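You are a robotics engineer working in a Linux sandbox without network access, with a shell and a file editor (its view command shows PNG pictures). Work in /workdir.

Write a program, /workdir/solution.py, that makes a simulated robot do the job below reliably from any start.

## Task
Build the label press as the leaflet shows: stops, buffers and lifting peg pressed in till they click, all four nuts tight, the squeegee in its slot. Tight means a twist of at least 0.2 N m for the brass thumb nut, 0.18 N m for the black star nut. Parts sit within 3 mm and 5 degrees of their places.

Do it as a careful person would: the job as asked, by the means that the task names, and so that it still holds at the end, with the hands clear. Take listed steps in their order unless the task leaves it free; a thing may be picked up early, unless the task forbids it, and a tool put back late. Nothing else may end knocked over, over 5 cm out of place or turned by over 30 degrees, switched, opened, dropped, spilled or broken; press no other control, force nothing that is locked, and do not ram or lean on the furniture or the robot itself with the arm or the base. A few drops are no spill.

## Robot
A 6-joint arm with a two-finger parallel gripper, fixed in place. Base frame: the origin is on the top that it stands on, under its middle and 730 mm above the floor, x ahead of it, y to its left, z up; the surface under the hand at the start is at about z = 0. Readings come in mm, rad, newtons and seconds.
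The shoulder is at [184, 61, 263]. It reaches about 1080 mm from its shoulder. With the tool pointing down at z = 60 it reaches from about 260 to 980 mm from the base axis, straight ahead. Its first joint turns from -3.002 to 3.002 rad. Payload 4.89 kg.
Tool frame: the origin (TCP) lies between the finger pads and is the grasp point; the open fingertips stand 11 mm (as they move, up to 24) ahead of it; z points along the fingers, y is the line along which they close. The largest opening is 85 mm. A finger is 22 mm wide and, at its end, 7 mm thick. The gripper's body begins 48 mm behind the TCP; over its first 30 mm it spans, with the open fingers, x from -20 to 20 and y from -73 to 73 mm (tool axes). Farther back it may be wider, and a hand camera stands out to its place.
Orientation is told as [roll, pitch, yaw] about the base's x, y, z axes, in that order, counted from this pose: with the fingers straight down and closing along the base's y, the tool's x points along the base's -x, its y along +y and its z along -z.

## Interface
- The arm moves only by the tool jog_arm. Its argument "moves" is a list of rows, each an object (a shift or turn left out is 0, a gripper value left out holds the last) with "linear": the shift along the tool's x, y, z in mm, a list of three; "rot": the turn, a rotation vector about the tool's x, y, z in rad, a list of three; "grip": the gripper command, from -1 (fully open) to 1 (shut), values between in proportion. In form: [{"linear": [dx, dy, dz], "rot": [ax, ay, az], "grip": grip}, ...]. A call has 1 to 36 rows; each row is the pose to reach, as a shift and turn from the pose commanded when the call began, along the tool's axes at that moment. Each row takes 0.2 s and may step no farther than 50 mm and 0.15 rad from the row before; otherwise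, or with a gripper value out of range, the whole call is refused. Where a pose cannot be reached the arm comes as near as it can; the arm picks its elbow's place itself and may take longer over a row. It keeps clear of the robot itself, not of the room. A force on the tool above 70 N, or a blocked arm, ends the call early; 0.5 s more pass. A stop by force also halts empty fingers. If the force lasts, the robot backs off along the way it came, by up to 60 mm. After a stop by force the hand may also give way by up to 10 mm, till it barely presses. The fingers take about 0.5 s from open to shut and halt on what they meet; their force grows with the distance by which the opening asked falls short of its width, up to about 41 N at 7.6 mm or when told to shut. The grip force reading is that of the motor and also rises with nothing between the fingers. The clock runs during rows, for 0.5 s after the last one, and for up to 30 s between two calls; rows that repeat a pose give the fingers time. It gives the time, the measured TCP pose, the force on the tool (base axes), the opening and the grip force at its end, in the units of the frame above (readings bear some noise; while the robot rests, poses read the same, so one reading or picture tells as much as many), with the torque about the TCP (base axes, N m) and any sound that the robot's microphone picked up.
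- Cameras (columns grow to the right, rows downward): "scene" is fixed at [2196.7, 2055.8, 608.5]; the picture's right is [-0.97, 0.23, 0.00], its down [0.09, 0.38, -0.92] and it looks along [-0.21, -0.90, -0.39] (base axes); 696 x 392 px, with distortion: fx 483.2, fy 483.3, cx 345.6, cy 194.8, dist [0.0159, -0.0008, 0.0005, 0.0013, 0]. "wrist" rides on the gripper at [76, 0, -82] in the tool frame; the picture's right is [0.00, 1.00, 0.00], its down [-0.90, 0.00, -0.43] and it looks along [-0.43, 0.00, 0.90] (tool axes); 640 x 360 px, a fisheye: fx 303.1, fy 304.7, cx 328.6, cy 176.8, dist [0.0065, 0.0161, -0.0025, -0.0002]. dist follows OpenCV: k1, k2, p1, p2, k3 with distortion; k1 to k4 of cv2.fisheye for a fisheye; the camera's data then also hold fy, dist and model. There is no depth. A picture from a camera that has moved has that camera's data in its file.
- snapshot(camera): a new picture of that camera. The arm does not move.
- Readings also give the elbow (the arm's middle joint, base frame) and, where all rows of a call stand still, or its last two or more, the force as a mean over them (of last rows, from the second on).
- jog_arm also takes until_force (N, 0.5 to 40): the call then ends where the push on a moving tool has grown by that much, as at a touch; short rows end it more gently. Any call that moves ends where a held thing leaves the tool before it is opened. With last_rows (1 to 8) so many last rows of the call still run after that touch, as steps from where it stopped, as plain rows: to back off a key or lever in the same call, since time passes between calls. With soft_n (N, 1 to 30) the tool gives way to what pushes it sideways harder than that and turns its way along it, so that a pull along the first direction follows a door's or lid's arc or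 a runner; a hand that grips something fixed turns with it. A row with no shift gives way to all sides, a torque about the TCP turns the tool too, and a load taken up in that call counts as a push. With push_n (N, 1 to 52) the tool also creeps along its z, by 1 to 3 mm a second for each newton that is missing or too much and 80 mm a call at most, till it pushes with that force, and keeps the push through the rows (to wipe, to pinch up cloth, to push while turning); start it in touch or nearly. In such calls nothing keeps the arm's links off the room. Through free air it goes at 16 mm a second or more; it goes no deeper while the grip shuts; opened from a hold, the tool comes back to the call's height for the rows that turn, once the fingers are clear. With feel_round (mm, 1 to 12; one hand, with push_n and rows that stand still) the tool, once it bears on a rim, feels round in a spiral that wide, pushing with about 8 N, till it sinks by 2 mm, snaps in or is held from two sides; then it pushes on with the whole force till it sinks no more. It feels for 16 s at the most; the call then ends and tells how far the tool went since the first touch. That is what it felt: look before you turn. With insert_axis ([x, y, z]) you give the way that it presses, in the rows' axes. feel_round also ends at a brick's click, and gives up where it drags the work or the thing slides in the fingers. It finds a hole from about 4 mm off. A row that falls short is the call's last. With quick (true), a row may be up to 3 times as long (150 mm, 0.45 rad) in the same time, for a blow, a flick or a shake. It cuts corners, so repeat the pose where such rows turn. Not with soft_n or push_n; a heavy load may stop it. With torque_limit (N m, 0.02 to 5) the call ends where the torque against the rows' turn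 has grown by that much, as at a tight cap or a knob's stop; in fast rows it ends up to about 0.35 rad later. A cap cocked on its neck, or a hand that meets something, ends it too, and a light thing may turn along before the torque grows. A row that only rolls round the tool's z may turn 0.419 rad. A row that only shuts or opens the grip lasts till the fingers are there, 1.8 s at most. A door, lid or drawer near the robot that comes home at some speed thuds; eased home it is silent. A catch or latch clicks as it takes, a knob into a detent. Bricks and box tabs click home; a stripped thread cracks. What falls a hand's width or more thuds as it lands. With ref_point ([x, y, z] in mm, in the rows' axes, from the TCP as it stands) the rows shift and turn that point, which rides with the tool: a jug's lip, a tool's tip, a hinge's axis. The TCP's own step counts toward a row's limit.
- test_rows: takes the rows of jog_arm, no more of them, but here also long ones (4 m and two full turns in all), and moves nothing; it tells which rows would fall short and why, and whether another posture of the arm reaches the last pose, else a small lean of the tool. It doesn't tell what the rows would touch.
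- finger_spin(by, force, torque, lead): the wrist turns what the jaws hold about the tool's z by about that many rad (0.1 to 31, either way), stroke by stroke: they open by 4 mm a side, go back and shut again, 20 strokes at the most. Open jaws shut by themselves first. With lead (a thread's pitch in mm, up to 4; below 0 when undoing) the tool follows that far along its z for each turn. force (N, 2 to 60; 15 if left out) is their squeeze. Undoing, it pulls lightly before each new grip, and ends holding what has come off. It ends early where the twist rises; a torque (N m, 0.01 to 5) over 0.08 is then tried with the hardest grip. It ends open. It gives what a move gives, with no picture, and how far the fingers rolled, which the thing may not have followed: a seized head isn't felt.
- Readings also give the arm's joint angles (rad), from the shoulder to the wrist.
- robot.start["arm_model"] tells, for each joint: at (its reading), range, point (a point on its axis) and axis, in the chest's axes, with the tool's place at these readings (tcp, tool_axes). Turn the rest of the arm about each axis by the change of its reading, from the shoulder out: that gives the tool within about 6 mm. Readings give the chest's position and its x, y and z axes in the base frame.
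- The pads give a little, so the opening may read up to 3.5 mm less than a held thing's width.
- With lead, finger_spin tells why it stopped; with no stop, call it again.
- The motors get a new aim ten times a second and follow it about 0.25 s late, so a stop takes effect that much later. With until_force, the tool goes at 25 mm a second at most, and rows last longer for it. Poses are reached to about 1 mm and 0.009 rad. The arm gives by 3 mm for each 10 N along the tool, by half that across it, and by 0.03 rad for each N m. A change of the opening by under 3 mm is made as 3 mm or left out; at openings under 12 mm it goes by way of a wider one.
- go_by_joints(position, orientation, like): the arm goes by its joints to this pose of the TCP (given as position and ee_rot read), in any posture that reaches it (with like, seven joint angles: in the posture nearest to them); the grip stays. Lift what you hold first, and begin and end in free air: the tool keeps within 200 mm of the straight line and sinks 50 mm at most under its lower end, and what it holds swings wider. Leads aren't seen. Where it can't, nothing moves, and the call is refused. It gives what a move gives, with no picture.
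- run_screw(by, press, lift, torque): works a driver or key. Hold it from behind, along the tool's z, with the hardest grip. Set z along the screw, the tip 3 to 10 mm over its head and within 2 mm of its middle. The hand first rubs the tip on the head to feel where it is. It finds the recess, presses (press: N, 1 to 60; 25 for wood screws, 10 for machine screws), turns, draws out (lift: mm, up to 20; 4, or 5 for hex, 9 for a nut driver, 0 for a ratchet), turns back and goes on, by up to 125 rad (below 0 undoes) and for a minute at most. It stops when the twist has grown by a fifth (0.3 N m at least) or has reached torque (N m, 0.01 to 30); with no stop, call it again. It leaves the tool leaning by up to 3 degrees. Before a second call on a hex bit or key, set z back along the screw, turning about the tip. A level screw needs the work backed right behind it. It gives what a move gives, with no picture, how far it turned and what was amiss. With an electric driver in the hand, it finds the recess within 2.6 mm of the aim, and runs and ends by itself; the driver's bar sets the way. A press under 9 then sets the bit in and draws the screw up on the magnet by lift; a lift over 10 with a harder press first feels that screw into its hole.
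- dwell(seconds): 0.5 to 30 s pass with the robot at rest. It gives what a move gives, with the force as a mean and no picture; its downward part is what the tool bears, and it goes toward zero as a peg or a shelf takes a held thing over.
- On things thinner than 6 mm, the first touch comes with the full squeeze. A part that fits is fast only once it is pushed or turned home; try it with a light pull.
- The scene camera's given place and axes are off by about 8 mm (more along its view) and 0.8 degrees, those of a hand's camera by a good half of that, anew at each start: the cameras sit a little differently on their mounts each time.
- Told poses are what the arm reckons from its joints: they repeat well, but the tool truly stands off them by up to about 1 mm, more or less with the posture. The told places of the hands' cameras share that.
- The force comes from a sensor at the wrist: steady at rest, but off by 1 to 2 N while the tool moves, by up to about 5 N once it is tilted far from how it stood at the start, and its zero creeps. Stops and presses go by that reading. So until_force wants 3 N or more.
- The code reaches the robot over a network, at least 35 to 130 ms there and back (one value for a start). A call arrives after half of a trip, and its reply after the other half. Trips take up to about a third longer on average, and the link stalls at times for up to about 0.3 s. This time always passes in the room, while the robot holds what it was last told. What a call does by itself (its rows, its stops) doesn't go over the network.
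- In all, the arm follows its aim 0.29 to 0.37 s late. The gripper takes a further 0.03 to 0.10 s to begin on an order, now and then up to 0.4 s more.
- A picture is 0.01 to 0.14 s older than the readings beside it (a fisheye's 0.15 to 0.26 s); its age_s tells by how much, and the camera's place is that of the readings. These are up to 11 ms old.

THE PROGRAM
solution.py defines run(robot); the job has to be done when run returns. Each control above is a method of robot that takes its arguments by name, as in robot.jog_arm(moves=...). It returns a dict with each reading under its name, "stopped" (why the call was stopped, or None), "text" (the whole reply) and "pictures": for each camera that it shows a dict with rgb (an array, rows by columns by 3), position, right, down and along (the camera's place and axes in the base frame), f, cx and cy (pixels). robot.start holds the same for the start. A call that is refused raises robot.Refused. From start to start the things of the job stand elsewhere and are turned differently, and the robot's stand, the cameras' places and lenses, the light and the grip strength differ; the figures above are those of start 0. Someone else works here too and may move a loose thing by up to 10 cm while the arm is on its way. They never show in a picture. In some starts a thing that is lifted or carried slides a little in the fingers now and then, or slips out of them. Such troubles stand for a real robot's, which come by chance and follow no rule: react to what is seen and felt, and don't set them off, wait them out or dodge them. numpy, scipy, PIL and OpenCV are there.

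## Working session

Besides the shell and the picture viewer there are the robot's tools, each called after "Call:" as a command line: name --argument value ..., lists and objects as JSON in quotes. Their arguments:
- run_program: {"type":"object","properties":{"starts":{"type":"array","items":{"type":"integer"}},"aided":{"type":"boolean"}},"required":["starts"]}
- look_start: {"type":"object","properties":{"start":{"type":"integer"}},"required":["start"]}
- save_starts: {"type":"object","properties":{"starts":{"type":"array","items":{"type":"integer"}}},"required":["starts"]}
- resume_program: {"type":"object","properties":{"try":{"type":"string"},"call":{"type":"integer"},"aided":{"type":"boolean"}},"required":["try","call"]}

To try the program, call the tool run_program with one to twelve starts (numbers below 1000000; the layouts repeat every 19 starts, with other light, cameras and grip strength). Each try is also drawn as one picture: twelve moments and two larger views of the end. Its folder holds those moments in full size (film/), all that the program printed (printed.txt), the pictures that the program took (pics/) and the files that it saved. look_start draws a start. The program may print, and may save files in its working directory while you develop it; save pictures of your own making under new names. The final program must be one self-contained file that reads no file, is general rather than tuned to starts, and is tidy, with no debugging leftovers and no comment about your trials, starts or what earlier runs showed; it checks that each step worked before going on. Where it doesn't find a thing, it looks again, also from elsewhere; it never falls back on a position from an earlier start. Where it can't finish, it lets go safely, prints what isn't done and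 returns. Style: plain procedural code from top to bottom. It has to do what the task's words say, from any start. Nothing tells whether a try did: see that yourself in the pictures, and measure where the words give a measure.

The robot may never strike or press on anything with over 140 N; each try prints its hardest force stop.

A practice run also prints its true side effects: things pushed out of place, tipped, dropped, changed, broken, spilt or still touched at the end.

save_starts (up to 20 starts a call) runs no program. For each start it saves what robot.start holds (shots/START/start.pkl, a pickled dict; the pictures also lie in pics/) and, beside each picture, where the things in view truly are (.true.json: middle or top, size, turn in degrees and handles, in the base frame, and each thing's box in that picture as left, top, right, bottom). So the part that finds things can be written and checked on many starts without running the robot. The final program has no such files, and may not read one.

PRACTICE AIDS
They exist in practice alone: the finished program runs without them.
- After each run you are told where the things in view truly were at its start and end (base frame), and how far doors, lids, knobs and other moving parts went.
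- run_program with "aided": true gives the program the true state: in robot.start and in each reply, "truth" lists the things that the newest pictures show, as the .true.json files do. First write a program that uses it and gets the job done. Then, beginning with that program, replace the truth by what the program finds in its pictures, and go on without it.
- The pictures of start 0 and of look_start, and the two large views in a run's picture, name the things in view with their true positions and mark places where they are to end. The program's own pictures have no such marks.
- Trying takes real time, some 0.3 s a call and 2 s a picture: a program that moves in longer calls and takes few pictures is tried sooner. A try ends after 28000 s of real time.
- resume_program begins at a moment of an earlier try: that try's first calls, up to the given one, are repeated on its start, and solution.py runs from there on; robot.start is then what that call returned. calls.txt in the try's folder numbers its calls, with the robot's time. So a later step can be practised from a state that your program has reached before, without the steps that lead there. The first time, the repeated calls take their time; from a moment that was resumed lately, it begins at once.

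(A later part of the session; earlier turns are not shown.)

Call:
run_program --starts '[71,72,73,74,75,83]'

```text
start 71: the program ran to its end; ended at 2112 s after 891 calls; force stops 0; side effects: none; picture: runs/034_start71/film.png
truly, at the start (base frame, mm): press base middle [442.0, -439.0, 26.0], turned 90.0 degrees; blue shim middle [417.0, -229.0, 20.0], turned 90.0 degrees; white bearing block middle [330.0, -194.0, 16.0], turned 180.0 degrees; keeper plate middle [417.0, -109.0, 21.0], turned 90.0 degrees; blue shim middle [417.0, -169.0, 20.0], turned 90.0 degrees; white bearing block middle [326.0, -109.0, 16.0], turned -77.0 degrees; keeper plate middle [417.0, -49.0, 21.0], turned 90.0 degrees; hinge bar middle [515.0, -770.0, 31.0], turned 92.0 degrees; label screen middle [327.0, -854.0, 18.0], turned -153.0 degrees; orange clamp strip middle [620.0, -741.0, 4.0], turned 87.0 degrees; small squeegee middle [418.0, -677.0, 38.0], turned 113.0 degrees; red lay stop middle [562.0, -249.0, 22.0], turned 90.0 degrees; red lay stop middle [441.0, -263.0, 16.0], turned 138.0 degrees; red lay stop middle [487.0, -213.0, 16.0], turned -143.0 degrees; black buffer middle [368.0, -269.0, 18.0], turned -76.0 degrees; black buffer middle [562.0, -73.0, 23.0], turned 90.0 degrees
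truly, at the end (base frame, mm): press base middle [442.0, -437.0, 26.0], turned 89.0 degrees; white bearing block middle [346.0, -538.0, 26.0], turned 90.0 degrees; keeper plate middle [349.0, -336.0, 38.0], turned 89.0 degrees; white bearing block middle [348.0, -336.0, 26.0], turned -90.0 degrees; keeper plate middle [346.0, -538.0, 38.0], turned 89.0 degrees; hinge bar middle [365.0, -437.0, 41.0], turned 89.0 degrees; label screen middle [462.0, -439.0, 36.0], turned 89.0 degrees; orange clamp strip middle [378.0, -438.0, 49.0], turned 89.0 degrees; small squeegee middle [509.0, -331.0, 43.0], turned -91.0 degrees; brass thumb nut middle [326.0, -335.0, 50.0], turned 14.0 degrees; black star nut middle [378.0, -482.0, 61.0], turned 138.0 degrees; black star nut middle [379.0, -392.0, 61.0], turned -42.0 degrees; yellow lifting peg middle [546.0, -440.0, 52.0], turned -136.0 degrees; press leaflet middle [178.0, -357.0, 133.0], turned 88.0 degrees; fittings board middle [442.0, -139.0, 11.0], turned 90.0 degrees; screen board middle [432.0, -772.0, 12.0], turned 92.0 degrees
truly, parts that move: white proof box lid flap turns from 90 (shut) to 0 (open) degrees: 0 at the start, 0 to 0 on the way, 0 at the end; white proof box lid turns from 90 (shut) to 0 (open) degrees: 0 at the start, 0 to 0 on the way, 0 at the end
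star nut: the star nut is not where it was put
star nut: the star nut is not where it was put
lifting peg: the lifting peg does not go in
squeegee: the base is not where it was
The press is built.

start 72: the program ran to its end; ended at 1561 s after 579 calls; force stops 0; side effects: none; picture: runs/034_start72/film.png
truly, at the start (base frame, mm): press base middle [442.0, -339.0, 26.0], turned 90.0 degrees; blue shim middle [417.0, -129.0, 20.0], turned 90.0 degrees; white bearing block middle [314.0, -123.0, 16.0], turned 45.0 degrees; keeper plate middle [417.0, -9.0, 21.0], turned 90.0 degrees; blue shim middle [417.0, -69.0, 20.0], turned 90.0 degrees; white bearing block middle [336.0, -6.0, 16.0], turned -42.0 degrees; keeper plate middle [417.0, 51.0, 21.0], turned 90.0 degrees; hinge bar middle [528.0, -620.0, 31.0], turned 93.0 degrees; label screen middle [357.0, -720.0, 18.0], turned 121.0 degrees; orange clamp strip middle [595.0, -617.0, 21.0], turned 93.0 degrees; small squeegee middle [360.0, -523.0, 38.0], turned 93.0 degrees; red lay stop middle [562.0, -149.0, 22.0], turned 90.0 degrees; red lay stop middle [562.0, -105.0, 22.0], turned 90.0 degrees; red lay stop middle [562.0, -61.0, 22.0], turned 90.0 degrees; black buffer middle [562.0, -17.0, 23.0], turned 90.0 degrees; black buffer middle [562.0, 27.0, 23.0], turned 90.0 degrees
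truly, at the end (base frame, mm): press base middle [442.0, -337.0, 26.0], turned 89.0 degrees; blue shim middle [346.0, -437.0, 16.0], turned 89.0 degrees; white bearing block middle [345.0, -436.0, 26.0], turned 89.0 degrees; keeper plate middle [348.0, -235.0, 38.0], turned 89.0 degrees; blue shim middle [349.0, -235.0, 16.0], turned 89.0 degrees; white bearing block middle [348.0, -235.0, 26.0], turned -91.0 degrees; keeper plate middle [345.0, -436.0, 38.0], turned 89.0 degrees; hinge bar middle [365.0, -335.0, 41.0], turned 89.0 degrees; label screen middle [462.0, -337.0, 36.0], turned 89.0 degrees; orange clamp strip middle [378.0, -335.0, 49.0], turned 89.0 degrees; small squeegee middle [508.0, -231.0, 43.0], turned 89.0 degrees; brass thumb nut middle [326.0, -235.0, 50.0], turned 149.0 degrees; brass thumb nut middle [323.0, -437.0, 50.0], turned 129.0 degrees; black star nut middle [377.0, -380.0, 61.0], turned -40.0 degrees; black star nut middle [379.0, -290.0, 61.0], turned 17.0 degrees; yellow lifting peg middle [546.0, -339.0, 52.0], turned -71.0 degrees
truly, parts that move: white proof box left side turns from 90 (shut) to 0 (open) degrees: 0 at the start, 0 to 0 on the way, 0 at the end; white proof box left front ear turns from 90 (shut) to 0 (open) degrees: -0 at the start, -0 to -0 on the way, -0 at the end; white proof box left lid wing turns from 90 (shut) to 0 (open) degrees: 0 at the start, 0 to 0 on the way, 0 at the end; white proof box back wall turns from 90 (shut) to 0 (open) degrees: -0 at the start, -0 to -0 on the way, -0 at the end
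lifting peg: the lifting peg is not where it was
squeegee: the base is not where it was
squeegee: the base is not where it was
The press is built.

start 73: the program ran to its end; ended at 1669 s after 573 calls; force stops 1, the hardest at 70 N; side effects: none; picture: runs/034_start73/film.png
truly, at the start (base frame, mm): press base middle [441.0, -439.0, 26.0], turned 90.0 degrees; blue shim middle [416.0, -229.0, 19.0], turned 90.0 degrees; white bearing block middle [312.0, -264.0, 16.0], turned -113.0 degrees; keeper plate middle [416.0, -109.0, 21.0], turned 90.0 degrees; blue shim middle [416.0, -169.0, 19.0], turned 90.0 degrees; white bearing block middle [342.0, -28.0, 16.0], turned -15.0 degrees; keeper plate middle [416.0, -49.0, 21.0], turned 90.0 degrees; hinge bar middle [524.0, -739.0, 31.0], turned 90.0 degrees; label screen middle [324.0, -782.0, 18.0], turned 97.0 degrees; orange clamp strip middle [608.0, -599.0, 12.0], turned 87.0 degrees; small squeegee middle [361.0, -634.0, 38.0], turned 90.0 degrees; red lay stop middle [492.0, -156.0, 16.0], turned -85.0 degrees; red lay stop middle [402.0, -12.0, 16.0], turned -78.0 degrees; red lay stop middle [525.0, -195.0, 16.0], turned 109.0 degrees; black buffer middle [561.0, -117.0, 23.0], turned 90.0 degrees; black buffer middle [532.0, -73.0, 18.0], turned 143.0 degrees
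truly, at the end (base frame, mm): press base middle [441.0, -438.0, 26.0], turned 89.0 degrees; white bearing block middle [346.0, -335.0, 26.0], turned -90.0 degrees; keeper plate middle [347.0, -336.0, 37.0], turned 89.0 degrees; blue shim middle [347.0, -336.0, 16.0], turned 89.0 degrees; white bearing block middle [345.0, -538.0, 26.0], turned -91.0 degrees; keeper plate middle [345.0, -538.0, 37.0], turned 90.0 degrees; hinge bar middle [363.0, -437.0, 41.0], turned 90.0 degrees; label screen middle [460.0, -437.0, 36.0], turned 90.0 degrees; orange clamp strip middle [376.0, -437.0, 49.0], turned 90.0 degrees; small squeegee middle [506.0, -332.0, 43.0], turned 89.0 degrees; brass thumb nut middle [325.0, -336.0, 49.0], turned -9.0 degrees; black star nut middle [377.0, -392.0, 61.0], turned 35.0 degrees; black star nut middle [376.0, -482.0, 61.0], turned 47.0 degrees; yellow lifting peg middle [544.0, -438.0, 52.0], turned 114.0 degrees; press leaflet middle [155.0, -469.0, 133.0], turned 87.0 degrees; screen board middle [441.0, -739.0, 11.0], turned 90.0 degrees
truly, parts that move: white proof box left lid wing turns from 90 (shut) to 0 (open) degrees: 0 at the start, 0 to 0 on the way, 0 at the end
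The press is built.

start 74: the program ran to its end; ended at 1637 s after 573 calls; force stops 0; side effects: none; picture: runs/034_start74/film.png
truly, at the start (base frame, mm): press base middle [392.0, -389.0, 26.0], turned 90.0 degrees; blue shim middle [363.0, -181.0, 20.0], turned 93.0 degrees; white bearing block middle [275.0, -215.0, 16.0], turned 114.0 degrees; keeper plate middle [358.0, -62.0, 21.0], turned 93.0 degrees; blue shim middle [361.0, -122.0, 20.0], turned 93.0 degrees; white bearing block middle [269.0, -40.0, 16.0], turned -177.0 degrees; keeper plate middle [355.0, -2.0, 21.0], turned 93.0 degrees; hinge bar middle [475.0, -689.0, 31.0], turned 90.0 degrees; label screen middle [307.0, -813.0, 18.0], turned -24.0 degrees; orange clamp strip middle [574.0, -587.0, 10.0], turned -91.0 degrees; small squeegee middle [374.0, -630.0, 38.0], turned -135.0 degrees; red lay stop middle [475.0, -72.0, 16.0], turned -91.0 degrees; red lay stop middle [505.0, -107.0, 22.0], turned 93.0 degrees; black buffer middle [503.0, -63.0, 23.0], turned 93.0 degrees; black buffer middle [501.0, -19.0, 23.0], turned 93.0 degrees; brass thumb nut middle [446.0, -178.0, 17.0], turned 93.0 degrees
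truly, at the end (base frame, mm): press base middle [392.0, -388.0, 26.0], turned 89.0 degrees; blue shim middle [295.0, -488.0, 17.0], turned 90.0 degrees; white bearing block middle [298.0, -285.0, 26.0], turned 90.0 degrees; keeper plate middle [298.0, -286.0, 38.0], turned 90.0 degrees; blue shim middle [298.0, -285.0, 17.0], turned 89.0 degrees; white bearing block middle [297.0, -489.0, 26.0], turned 90.0 degrees; keeper plate middle [297.0, -488.0, 38.0], turned 90.0 degrees; hinge bar middle [315.0, -387.0, 41.0], turned 90.0 degrees; label screen middle [412.0, -389.0, 36.0], turned 89.0 degrees; orange clamp strip middle [328.0, -387.0, 49.0], turned -90.0 degrees; small squeegee middle [458.0, -281.0, 43.0], turned -90.0 degrees; brass thumb nut middle [274.0, -488.0, 50.0], turned 56.0 degrees; brass thumb nut middle [276.0, -286.0, 50.0], turned 59.0 degrees; black star nut middle [329.0, -343.0, 61.0], turned -22.0 degrees; black star nut middle [328.0, -433.0, 61.0], turned 78.0 degrees; yellow lifting peg middle [496.0, -390.0, 52.0], turned 55.0 degrees
truly, parts that move: white proof box lid flap turns from 90 (shut) to 0 (open) degrees: 0 at the start, 0 to 0 on the way, 0 at the end; white proof box left back ear turns from 90 (shut) to 0 (open) degrees: 0 at the start, 0 to 0 on the way, 0 at the end
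strip: the strip is not where it was put
star nut: the star nut is not where it was
The press is built.

start 75: the program ran to its end; ended at 1572 s after 530 calls; force stops 0; side effects: none; picture: runs/034_start75/film.png
truly, at the start (base frame, mm): press base middle [442.0, -339.0, 26.0], turned 90.0 degrees; blue shim middle [417.0, -129.0, 20.0], turned 90.0 degrees; white bearing block middle [317.0, -64.0, 16.0], turned -5.0 degrees; keeper plate middle [417.0, -9.0, 21.0], turned 90.0 degrees; blue shim middle [417.0, -69.0, 20.0], turned 90.0 degrees; white bearing block middle [330.0, 16.0, 16.0], turned 180.0 degrees; keeper plate middle [417.0, 51.0, 21.0], turned 90.0 degrees; hinge bar middle [529.0, -669.0, 31.0], turned 87.0 degrees; label screen middle [354.0, -728.0, 18.0], turned -116.0 degrees; orange clamp strip middle [596.0, -672.0, 21.0], turned 87.0 degrees; small squeegee middle [371.0, -557.0, 38.0], turned 87.0 degrees; red lay stop middle [524.0, -155.0, 16.0], turned -3.0 degrees; red lay stop middle [562.0, -105.0, 22.0], turned 90.0 degrees; red lay stop middle [562.0, -61.0, 22.0], turned 90.0 degrees; black buffer middle [562.0, -17.0, 23.0], turned 90.0 degrees; black buffer middle [562.0, 27.0, 23.0], turned 90.0 degrees
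truly, at the end (base frame, mm): press base middle [442.0, -338.0, 26.0], turned 90.0 degrees; keeper plate middle [347.0, -236.0, 38.0], turned 90.0 degrees; white bearing block middle [346.0, -438.0, 26.0], turned -90.0 degrees; keeper plate middle [346.0, -437.0, 38.0], turned 90.0 degrees; hinge bar middle [364.0, -337.0, 41.0], turned 90.0 degrees; label screen middle [461.0, -337.0, 36.0], turned 90.0 degrees; orange clamp strip middle [378.0, -337.0, 49.0], turned 89.0 degrees; small squeegee middle [507.0, -231.0, 43.0], turned 90.0 degrees; brass thumb nut middle [326.0, -236.0, 50.0], turned 49.0 degrees; black star nut middle [377.0, -292.0, 61.0], turned -125.0 degrees; black star nut middle [377.0, -382.0, 61.0], turned 78.0 degrees; yellow lifting peg middle [545.0, -337.0, 52.0], turned -26.0 degrees; press leaflet middle [119.0, -363.0, 133.0], turned 86.0 degrees; fittings board middle [442.0, -39.0, 11.0], turned 90.0 degrees; screen board middle [446.0, -665.0, 12.0], turned 87.0 degrees
truly, parts that move: white proof box left lid wing turns from 90 (shut) to 0 (open) degrees: 0 at the start, 0 to 0 on the way, 0 at the end; white proof box left side turns from 90 (shut) to 0 (open) degrees: 0 at the start, 0 to 0 on the way, 0 at the end; white proof box left front ear turns from 90 (shut) to 0 (open) degrees: -0 at the start, -0 to -0 on the way, -0 at the end
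buffer: the hand was stopped on its way
The press is built.

start 83: the program ran to its end; ended at 1604 s after 563 calls; force stops 1, the hardest at 70 N; side effects: none; picture: runs/034_start83/film.png
truly, at the start (base frame, mm): press base middle [442.0, -439.0, 26.0], turned 90.0 degrees; blue shim middle [390.0, -228.0, 19.0], turned 84.0 degrees; white bearing block middle [323.0, -230.0, 16.0], turned 159.0 degrees; keeper plate middle [402.0, -109.0, 21.0], turned 84.0 degrees; blue shim middle [396.0, -168.0, 19.0], turned 84.0 degrees; white bearing block middle [318.0, -75.0, 16.0], turned 174.0 degrees; keeper plate middle [408.0, -49.0, 21.0], turned 84.0 degrees; hinge bar middle [520.0, -739.0, 31.0], turned 87.0 degrees; label screen middle [331.0, -852.0, 18.0], turned -108.0 degrees; orange clamp strip middle [594.0, -798.0, 21.0], turned 105.0 degrees; small squeegee middle [363.0, -626.0, 38.0], turned 87.0 degrees; red lay stop middle [532.0, -262.0, 22.0], turned 84.0 degrees; red lay stop middle [487.0, -17.0, 16.0], turned -93.0 degrees; brass thumb nut middle [473.0, -236.0, 17.0], turned 84.0 degrees; brass thumb nut middle [325.0, -11.0, 17.0], turned 109.0 degrees; black star nut middle [336.0, -154.0, 17.0], turned 170.0 degrees
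truly, at the end (base frame, mm): press base middle [442.0, -438.0, 26.0], turned 89.0 degrees; blue shim middle [345.0, -537.0, 16.0], turned 89.0 degrees; white bearing block middle [348.0, -336.0, 26.0], turned -91.0 degrees; keeper plate middle [348.0, -335.0, 37.0], turned 90.0 degrees; blue shim middle [347.0, -335.0, 16.0], turned 90.0 degrees; white bearing block middle [345.0, -538.0, 26.0], turned -91.0 degrees; keeper plate middle [345.0, -537.0, 37.0], turned 90.0 degrees; hinge bar middle [364.0, -436.0, 41.0], turned 90.0 degrees; label screen middle [461.0, -438.0, 36.0], turned 89.0 degrees; orange clamp strip middle [377.0, -436.0, 49.0], turned 90.0 degrees; small squeegee middle [507.0, -332.0, 43.0], turned 89.0 degrees; brass thumb nut middle [326.0, -335.0, 49.0], turned -103.0 degrees; brass thumb nut middle [323.0, -537.0, 49.0], turned 74.0 degrees; black star nut middle [377.0, -481.0, 61.0], turned 41.0 degrees; black star nut middle [378.0, -391.0, 61.0], turned 65.0 degrees; yellow lifting peg middle [545.0, -439.0, 52.0], turned -8.0 degrees
truly, parts that move: white proof box left lid wing turns from 90 (shut) to 0 (open) degrees: 0 at the start, 0 to 0 on the way, 0 at the end; white proof box left back ear turns from 90 (shut) to 0 (open) degrees: 0 at the start, 0 to 0 on the way, 0 at the end
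keeper: the hand was stopped as it rose
The press is built.
```

```bash
cd /workdir; ls; ls src dev; wc -l src/*.py solution.py; ls -d */ | head -50; cat dev/lg.sh
```

```text
build.py
dev
pics
runs
shots
solution.py
src
src_bak1
start0
dev:
__pycache__
a.txt
a4.png
a9.png
b.txt
ba1.py
ba2.py
cal.pkl
cal0.npy
cal14.npy
cal_0.pkl
cal_1.pkl
cal_10.pkl
cal_11.pkl
cal_12.pkl
cal_13.pkl
cal_14.pkl
cal_15.pkl
cal_16.pkl
cal_17.pkl
cal_18.pkl
cal_2.pkl
cal_3.pkl
cal_4.pkl
cal_5.pkl
cal_6.pkl
cal_7.pkl
cal_8.pkl
cal_9.pkl
cam.py
col.pkl
d2.py
det_0.png
det_1.png
det_10.png
det_11.png
det_12.png
det_13.png
det_14.png
det_15.png
det_16.png
det_17.png
det_18.png
det_19.png
det_2.png
det_20.png
det_21.png
det_22.png
det_23.png
det_24.png
det_25.png
det_26.png
det_27.png
det_28.png
det_29.png
det_3.png
det_30.png
det_31.png
det_32.png
det_33.png
det_34.png
det_35.png
det_36.png
det_37.png
det_4.png
det_5.png
det_6.png
det_7.png
det_8.png
det_9.png
dv.py
e1.py
e10.py
e11.py
e2.py
e3.py
e4.py
e5.py
e6.py
e7.py
e8.py
e9.py
fx_19.pkl
fx_20.pkl
fx_21.pkl
fx_22.pkl
fx_23.pkl
fx_24.pkl
fx_25.pkl
fx_26.pkl
fx_27.pkl
fx_28.pkl
fx_29.pkl
fx_30.pkl
fx_31.pkl
fx_32.pkl
fx_33.pkl
fx_34.pkl
fx_35.pkl
fx_36.pkl
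fx_37.pkl
g1.py
g2.py
g3.py
g4.py
gt.py
gt_0.pkl
gt_1.pkl
gt_10.pkl
gt_11.pkl
gt_12.pkl
gt_13.pkl
gt_14.pkl
gt_15.pkl
gt_16.pkl
gt_17.pkl
gt_18.pkl
gt_2.pkl
gt_3.pkl
gt_4.pkl
gt_5.pkl
gt_6.pkl
gt_7.pkl
gt_8.pkl
gt_9.pkl
held0.pkl
held1.pkl
leaf0.png
leaf1.png
leaf2.png
lg.sh
lib.py
lib0.py
m0.png
m1.png
m1.py
m2.png
m2.py
m3.png
m3.py
m4.py
me15.npy
mk.py
mont.py
mot.py
n1.py
n10.py
n2.py
n3.py
n4.py
n5.py
n6.py
n7.py
n8.py
n9.py
o1.py
o2.py
o3.py
o4.py
p1.py
p2.py
p3.py
p4.py
p5.py
p6.py
p7.py
par.sh
peg.pkl
peg2.pkl
pics.py
q1.py
q10.py
q11.py
q12.py
q13.py
q14.py
q15.py
q16.py
q17.py
q18.py
q19.py
q2.py
q20.py
q21.py
q22.py
q3.py
q4.py
q5.py
q6.py
q7.py
q8.py
q9.py
r1.py
reg.py
reg_a0.txt
reg_b0.txt
s1.py
s2.py
s3.py
shapes.py
showlog.sh
stats.py
sub.py
t1.py
t2.py
t_probe.py
t_sc.py
t_sq.py
t_sq2.py
t_sq3.py
t_strip.py
tail.py
tail_survey.py
truth_all.txt
truths.py
v.png
v1.png
v2.png
vis.py
w.py
world_19.pkl
world_20.pkl
world_21.pkl
world_22.pkl
world_23.pkl
world_24.pkl
world_25.pkl
world_26.pkl
world_27.pkl
world_28.pkl
world_29.pkl
world_30.pkl
world_31.pkl
world_32.pkl
world_33.pkl
world_34.pkl
world_35.pkl
world_36.pkl
world_37.pkl
xp.py

src:
__pycache__
a_geo.py
b_kinds.py
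c_eye.py
d_find.py
e_arm.py
f_move.py
g_world.py
h_plan.py
i_job.py
z_dev.py
   169 src/a_geo.py
   117 src/b_kinds.py
   172 src/c_eye.py
   259 src/d_find.py
    99 src/e_arm.py
    77 src/f_move.py
   140 src/g_world.py
   205 src/h_plan.py
   352 src/i_job.py
    13 src/z_dev.py
  1613 solution.py
  3216 total
dev/
pics/
runs/
shots/
src/
src_bak1/
start0/
# lg.sh RUN FROM_PATTERN N [grep -v pattern]
f=$(ls -d /workdir/runs/${1}*|head -1)
sed -E -e 's/stopped jog_arm stopped in row [0-9]+: the force on the tool changed by as much as was asked[^[]*/FORCE /' -e 's/np\.float64\((-?[0-9]+\.[0-9])[0-9e-]*\)/\1/g' -e 's/^\[ *[0-9]+s /[/' -e 's/ +/ /g' $f/log.txt | grep -v "${4:-FORCE }" | awk -v p="$2" '$0~p{f=1} f' | head -$3 | cut -c1-200
```

```bash
cd /workdir; cat src/i_job.py
```

```text
from h_plan import *
# ---------------------------------------------------------------- handling a part

# The slack and the reaches with which a held part is measured: where it was gripped, or wherever it may have slid.
KEPT = (1, 1, 0.15, 0.006, 0.01, 0.006), (4, 2.5, 1.5)
SLID = (5, 1, 5, 0.02, 0.2, 0.02), (14, 9, 6, 4, 2.5, 1.5)


def measure(part, views, slack, reaches=(6, 4, 2.5, 1.5), axes=np.eye(3), least=SURE):
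    """Correct a part's pose by some views; tells whether it is where it was."""
    seen = judge(views, part['kind'], part['pose'], slack, reaches, near(scenery(part), middle(part), 160), axes)
    note('   measure', part['kind'], seen['pose'][:3, 3] - part['pose'][:3, 3], turn_of(seen['pose'] @ inv(part['pose'])) * 1000, seen['score'], seen['share'], seen['contrast'])  # dev
    is_there = (seen['score'] > least or seen['contrast'] > max(0.55, 1.7 * least)
                or PARTS[part['kind']][1] == 'light' and seen['share'] > 0.55)
    if is_there:
        part['pose'] = seen['pose']
    return is_there


def lower(T, force=5.0):
    """Go gently to T or till the hand meets something; tells how far it stayed above T."""
    go(T, pace=2, rest=1, until_force=force)
    return tool()[2, 3] - T[2, 3]


def rise(height):
    go(over_grip(tool(), height), pace=15, rest=1)


def is_held(plan):
    return -4.5 < state['reading']['finger_gap'] - plan['width'] < 2


def take(part, plan):
    """Grip a part where a last look shows it."""
    def pick(height):
        return over_grip(part['pose'] @ plan['grip'], plan['rise'] + height)

    part['pose'] = part['pose'] @ plan['spin']
    set_gap(plan['width'] + OPENING)
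    top = corners(shape_of(part))[:, 2].max()
    above = top - corners(moved(finger_shape(plan['width'])[:2], pick(0)))[:, 2].min()
    travel(pick(above + 30))
    if not measure(part, [look()], (3, 3, 0.3, 0.02, 0.02, 0.08)):
        raise Mishap(f"the {part['kind']} is not where it was")
    go(pick(above + 3), pace=15, rest=0, until_force=10)
    short = lower(pick(0), 6)
    note('   pick short', short, state['reading']['contact_force'])  # dev
    if short > 2.5:
        raise Mishap(f"the fingers did not get down beside the {part['kind']}")
    if short > 0.8:
        rise(0.8)
    set_gap(0)
    note('   gap', state['reading']['finger_gap'], plan['width'], state['reading']['contact_force'])  # dev
    if not is_held(plan):
        raise Mishap(f"the fingers did not get the {part['kind']}")
    state['held'] = {'part': part, 'hold': inv(tool()) @ part['pose'], 'from': tool(), **plan}


def load():
    return corners(moved(SHAPES[state['held']['part']['kind']], state['held']['hold']))


def follow_hand():
    """Bring the held part's pose up to date."""
    held = state['held']
    held['part']['pose'] = tool() @ held['hold']
    if not is_held(held):
        raise Mishap(f"the {held['part']['kind']} slipped out of the fingers")


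def aim(group):
    """Measure the held part and what it goes on in one view."""
    held, view = state['held'], look()
    part, axes = held['part'], tool()[:3, :3]
    follow_hand()
    if not refit([view], group):
        raise Mishap(f"the {group[0]['kind']} is not where it was")
    others = near(scenery(part), middle(part), 160)
    kept, slid = (judge([view], part['kind'], part['pose'], *limits, others, axes) for limits in (KEPT, SLID))
    if slid['share'] > kept['share'] + 0.28:
        note('   slid', slid['pose'][:3, 3] - part['pose'][:3, 3], kept['share'], slid['share'])  # dev
        part['pose'] = slid['pose']
    if not measure(part, [view], *KEPT, axes, 0.2):
        raise Mishap(f"the {part['kind']} has shifted in the fingers")
    held['hold'] = inv(tool()) @ part['pose']


def correct_depth(error):
    """Take it that the held part is higher than was thought, on the line along which the camera saw it."""
    held = state['held']
    sight = unit(middle(held['part']) - apply(tool(), MOUNT[:3, 3]))
    held['hold'] = inv(tool()) @ shifted(held['part']['pose'], error * sight / min(sight[2], -0.5))


def fit_in(group, host):
    """Carry the held part to its place on a host that is one of a group, and lower it in."""
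    held = state['held']
    kind, on_host = held['part']['kind'], inv(host['pose']) @ held['place'] @ held['turn']
    entry, allowance = ENTRY[kind]
    depth = entry - 2.2 if kind in NUTS else held['lift']
    deep_enough = entry - 3 if kind in PEGS else max(depth + 1.2, allowance + 0.5)
    depth += 0.2 if held['lift'] > 0.2 and kind not in NUTS else -0.7

    def over(height, aside=(0, 0)):
        return shifted(host['pose'] @ on_host @ inv(held['hold']), (*aside, height))

    def left():
        return tool()[2, 3] - over(0)[2, 3]

    def sink(aside, height):
        go(over(entry + 2, aside), pace=6, until_force=10)
        lower(over(height, aside))
        follow_hand()

    travel(over(entry + 14), load())
    if kind in NUTS:  # A nut goes only a little way onto its stud, so the stud's tip is felt first.
        aim(group)
        sink(3 * tool()[:2, 1], entry - 5)
        note('   stud felt', left() - entry, state['reading']['contact_force'])  # dev
        if abs(entry + 0.5 - left()) > 0.7:
            correct_depth(entry + 0.5 - left())
        rise(14)
    rings = [radius * np.array([np.cos(a), np.sin(a)]) for radius, count in ((1, 6), (2, 10)) for a in np.arange(count) * 2 * np.pi / count]
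    for attempt, aside in enumerate([(0, 0)] * 2 + rings):
        if attempt < 2:
            aim(group)
        sink(aside, depth)
        note('   fit_in', attempt, aside, 'left', left(), 'depth', depth, state['reading']['contact_force'], state['reading']['moment'])  # dev
        if kind in PEGS and deep_enough < left() < entry + 1 and attempt < 2:
            call('jog_arm', moves=[{}] * 2, push_n=8, feel_round=3, insert_axis=(-tool()[2, :3]).tolist())
            note('   felt', tool()[:3, 3] - over(0)[:3, 3], state['reading']['contact_force'])  # dev
        if host['kind'] == 'screen' and left() < entry - 1.5:  # The lifting peg fits too tightly to slide in.
            push_down(32, over(depth + 0.5 if depth > 0 else -4)[2, 3])
        follow_hand()
        if left() < deep_enough + (4 if attempt and kind not in ROUND else 0):
            return
        if left() > entry + 8:
            raise Mishap(f'something is in the way of the {kind}')
        if left() > entry + 1:
            correct_depth(entry - left())
        rise(max(entry - left(), 0) + (2 if attempt else 14))
    raise Mishap(f'the {kind} does not go in')


def set_down(T):
    """Carry the held part to where the tool is at T, and lower it till it rests."""
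    travel(shifted(T, 12 * Z), load())
    lower(T, 4)
    follow_hand()


def let_go():
    held, state['held'] = state['held'], None
    set_gap(held['width'] + OPENING)
    rise(45)


def tighten(nut):
    """Spin the held nut down its stud till it is tight."""
    start = tool()[2, 3]
    for _ in range(6):
        stopped = call('finger_spin', by=31, lead=PITCH[nut['kind']], torque=0.3)
        note('   spin', tool()[2, 3] - start, str(stopped)[:60])  # dev
        if stopped:
            break
    nut['pose'] = shifted(nut['pose'], (tool()[2, 3] - start) * Z)
    nut['tight'] = 'torque asked' in (stopped or '')


def touch(part):
    """Put the shut fingertips on the top of a part."""
    points = corners(shape_of(part))
    spot = np.r_[middle(part)[:2], points[:, 2].max()]
    poses = np.array([hand_pose(spot, yaw, lean) @ pose(-fingertip(0) * Z) for yaw in np.arange(24) * np.pi / 12 for lean in (0, 0.25)])
    cost, _ = crowding(poses, np.zeros(len(poses)), height_maps(scenery(part, *things('leaflet'))), 2)
    if not np.isfinite(cost.min()):
        raise Mishap(f"the fingertips cannot get at the {part['kind']}")
    T = poses[(cost + 0.1 * size(poses[:, :3, 0] - tool()[:3, 0])).argmin()]
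    set_gap(0)
    travel(shifted(T, 8 * Z))
    lower(shifted(T, -8 * Z), 4)


def push_down(limit, floor=0.0):
    """Push till there is a click, the force passes a limit or the tool is down at a floor; it gives way sideways
    so as not to cock a peg."""
    at_rest = np.array(state['reading']['contact_force'])
    for _ in range(18):
        force = state['reading']['contact_force'] - at_rest
        note('    press', force, tool()[:3, 3], state['clicked'])  # dev
        if state['clicked'] or force[2] > limit or tool()[2, 3] < floor or go(shifted(tool(), (*0.15 * force[:2], -2))):
            break
    go(shifted(tool(), 0.27 * max(state['reading']['contact_force'][2] - at_rest[2], 0) * Z), pace=4)


def press_in(peg):
    """Press a peg that stands in its hole till it clicks."""
    touch(peg)
    push_down(50)
    rise(45)
    if not state['clicked']:
        raise Mishap(f"the {peg['kind']} did not click")


def nudge(part):
    """Draw a part out from between its neighbours with the fingertips."""
    points, maps = inside_of(part['kind'], part['pose']), height_maps(scenery(part))
    points[:, 2] = bottom(part['kind'], part['pose']) + 2

    def hemmed_in(shift):
        way = np.concatenate([points + t * shift for t in (0.25, 0.5, 0.75, 1)])
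        return (3, 1, 1) @ np.sum(np.array(sunk(way[:, None], maps[0], maps[4], maps[8])) > 0, 1)

    shifts = [length * flat(0, 0, 0, k * np.pi / 8)[:3, 0] for length in (12, 17, 22) for k in range(16)]
    shift = min(shifts, key=lambda shift: (not on_table(middle(part) + shift, 12), hemmed_in(shift)))
    touch(part)
    note('   nudge', shift, state['reading']['contact_force'], tool()[:3, 3])  # dev
    go(shifted(tool(), shift), pace=2, push_n=8)
    note('   nudged', state['reading']['contact_force'], tool()[:3, 3])  # dev
    rise(30)
    search(part['kind'], middle(part) + shift)


# ---------------------------------------------------------------- the job

def is_at(part, goal):
    """Whether a part is at its place; a peg or a nut may still have to go down."""
    kind = part['kind']
    off = inv(goal) @ part['pose']
    turn = size(swing(Z, off[:3, 2])) if kind in ROUND else min(size(turn_of(off @ alike)) for alike in symmetries(kind))
    shift = off[:3, 3] if kind in ROUND else apply(inv(goal), middle(part)) - middle({'kind': kind, 'pose': np.eye(4)})
    return size(shift[:2]) < 2.8 and -4 < shift[2] < (9 if kind in ROUND else 4) and turn < (0.2 if kind in ROUND else 0.08)


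def advance(part, host, place):
    """Take a part one move nearer to its place on its host."""
    kind, goal = part['kind'], host['pose'] @ pose(place)
    plan = plan_way(part, goal, 2)
    note('  plan', describe(part), plan and ('goal' if plan['place'] is goal else plan['place'][:3, 3], plan['cost'], plan['width'], plan['lift']))  # dev
    if plan is None:
        return nudge(part)
    was_there = is_at(part, goal)
    take(part, plan)
    if plan['place'] is goal:
        if not was_there:
            fit_in(press_so_far(), host)
        if kind in NUTS:
            tighten(part)
    elif kind in PEGS and plan['place'][2, 2] > 0.9:
        fit_in(things('fittings board'), things('fittings board')[0])
    else:
        set_down(shifted(plan['place'] @ plan['turn'] @ inv(state['held']['hold']), plan['lift'] * Z))
    let_go()
    view = look()
    if plan['place'] is goal:
        refit([view], press_so_far())
    part['pose'] = (host['pose'] @ pose(place) if plan['place'] is goal else plan['place']) @ plan['turn']
    if not (measure(part, [view], (0.6, 0.6, 3, 0.02, 0.02, 0.02) if plan['place'] is goal else (3, 3, 0.3, 0.02, 0.02, 0.1))
            or kind in PEGS and measure(part, [view], (0.6, 0.6, 4, 0.1, 0.1, 0.02), (12, 8, 5, 3, 2, 1.5), least=0.5)):
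        raise Mishap(f'the {kind} is not where it was put')


def recover(part, yaw):
    """Put back what the hand holds, and look where the press and a part are, with the hand turned by yaw."""
    held = state.get('held')
    if held and is_held(held):
        set_down(held['from'])
    if held:
        part['pose'] = tool() @ held['hold']
        let_go()
    else:
        set_gap(state['reading']['finger_gap'] + 4)
    check_fixture(press_so_far())
    reach = span_of(part['kind']) + 45
    views = look_over(middle(part), (reach, reach), max(2.3 * reach, 175), yaw)
    if not measure(part, views, (2, 2, 2, 0.05, 0.05, 0.05), least=0.45):
        search(part['kind'], middle(part), views)


def do_step(kind, host_kind, place):
    """Bring a part to its place and make it fast there; tells whether that was done."""
    host = next(thing for thing in press_so_far() if thing['kind'] == host_kind)
    part, state['clicked'], upset = {'kind': kind, 'pose': pose((*BENCH[0], 0))}, False, False

    def promise(thing):
        is_in_the_way = size(middle(thing) - goal[:3, 3]) < 70
        return 9 * is_at(thing, goal) + 4 * is_in_the_way + thing['pose'][2, 2] + thing['score']

    for attempt in range(16):
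        try:
            if upset or not loose(kind):
                recover(part, (0, 1.6, -1.6)[attempt // 2 % 3])
            upset, goal = False, host['pose'] @ pose(place)
            if not loose(kind):
                return False
            part = max(loose(kind), key=promise)
            if not is_at(part, goal) or kind in NUTS and not part.get('tight'):
                advance(part, host, place)
                continue
            if kind in PEGS and not state['clicked']:
                press_in(part)
            if kind in PEGS:
                part['pose'] = goal
            elif kind not in NUTS:
                part['pose'] = shifted(part['pose'], (middle({'kind': kind, 'pose': goal}) - middle(part)) * Z)
            part['built'] = True
            return True
        except Mishap as mishap:
            print(f'{kind}: {mishap}')
            note('  MISHAP', mishap)  # dev
            upset = True
    return False


def centre_hinge():
    """Slide what turns with the hinge to the middle of its play."""
    base, strip = things('base')[0], things('strip')[0]
    for _ in range(3):
        off = np.mean([apply(inv(base['pose']), middle(thing))[1] for thing in things('hinge bar', 'screen')])
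        note('  hinge off', [apply(inv(base['pose']), middle(thing))[:2] for thing in things('hinge bar', 'screen')])  # dev
        plan = abs(off) > 1.2 and plan_move(strip, plan_picks(strip), strip['pose'], 0.6)
        if not plan:
            return
        take(strip, plan)
        go(shifted(tool(), -off * base['pose'][:3, 1]), pace=1)
        let_go()
        refit([look()], press_so_far())


def run(robot):
    state.update(robot=robot, reading=robot.start, things=[])
    done = 0
    try:
        survey()
        for step in STEPS:
            note('STEP', done, step); save(done)  # dev
            if not do_step(*step):
                break
            done += 1
        else:
            centre_hinge()
    except (Mishap, robot.Refused) as trouble:
        print(trouble)
    if state.get('held'):
        lower(shifted(tool(), -tool()[2, 3] * Z))
        let_go()
    set_gap(state['reading']['finger_gap'] + OPENING)
    go(raised(tool(), height=150), pace=20)
    for thing in press_so_far(): note('final', thing['kind'], apply(inv(things('base')[0]['pose']), thing['pose'][:3, 3]))  # dev
    print('The press is built.' if done == len(STEPS) else 'Not done: ' + ', '.join(step[0] for step in STEPS[done:]))
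    note('END', done)  # dev
```

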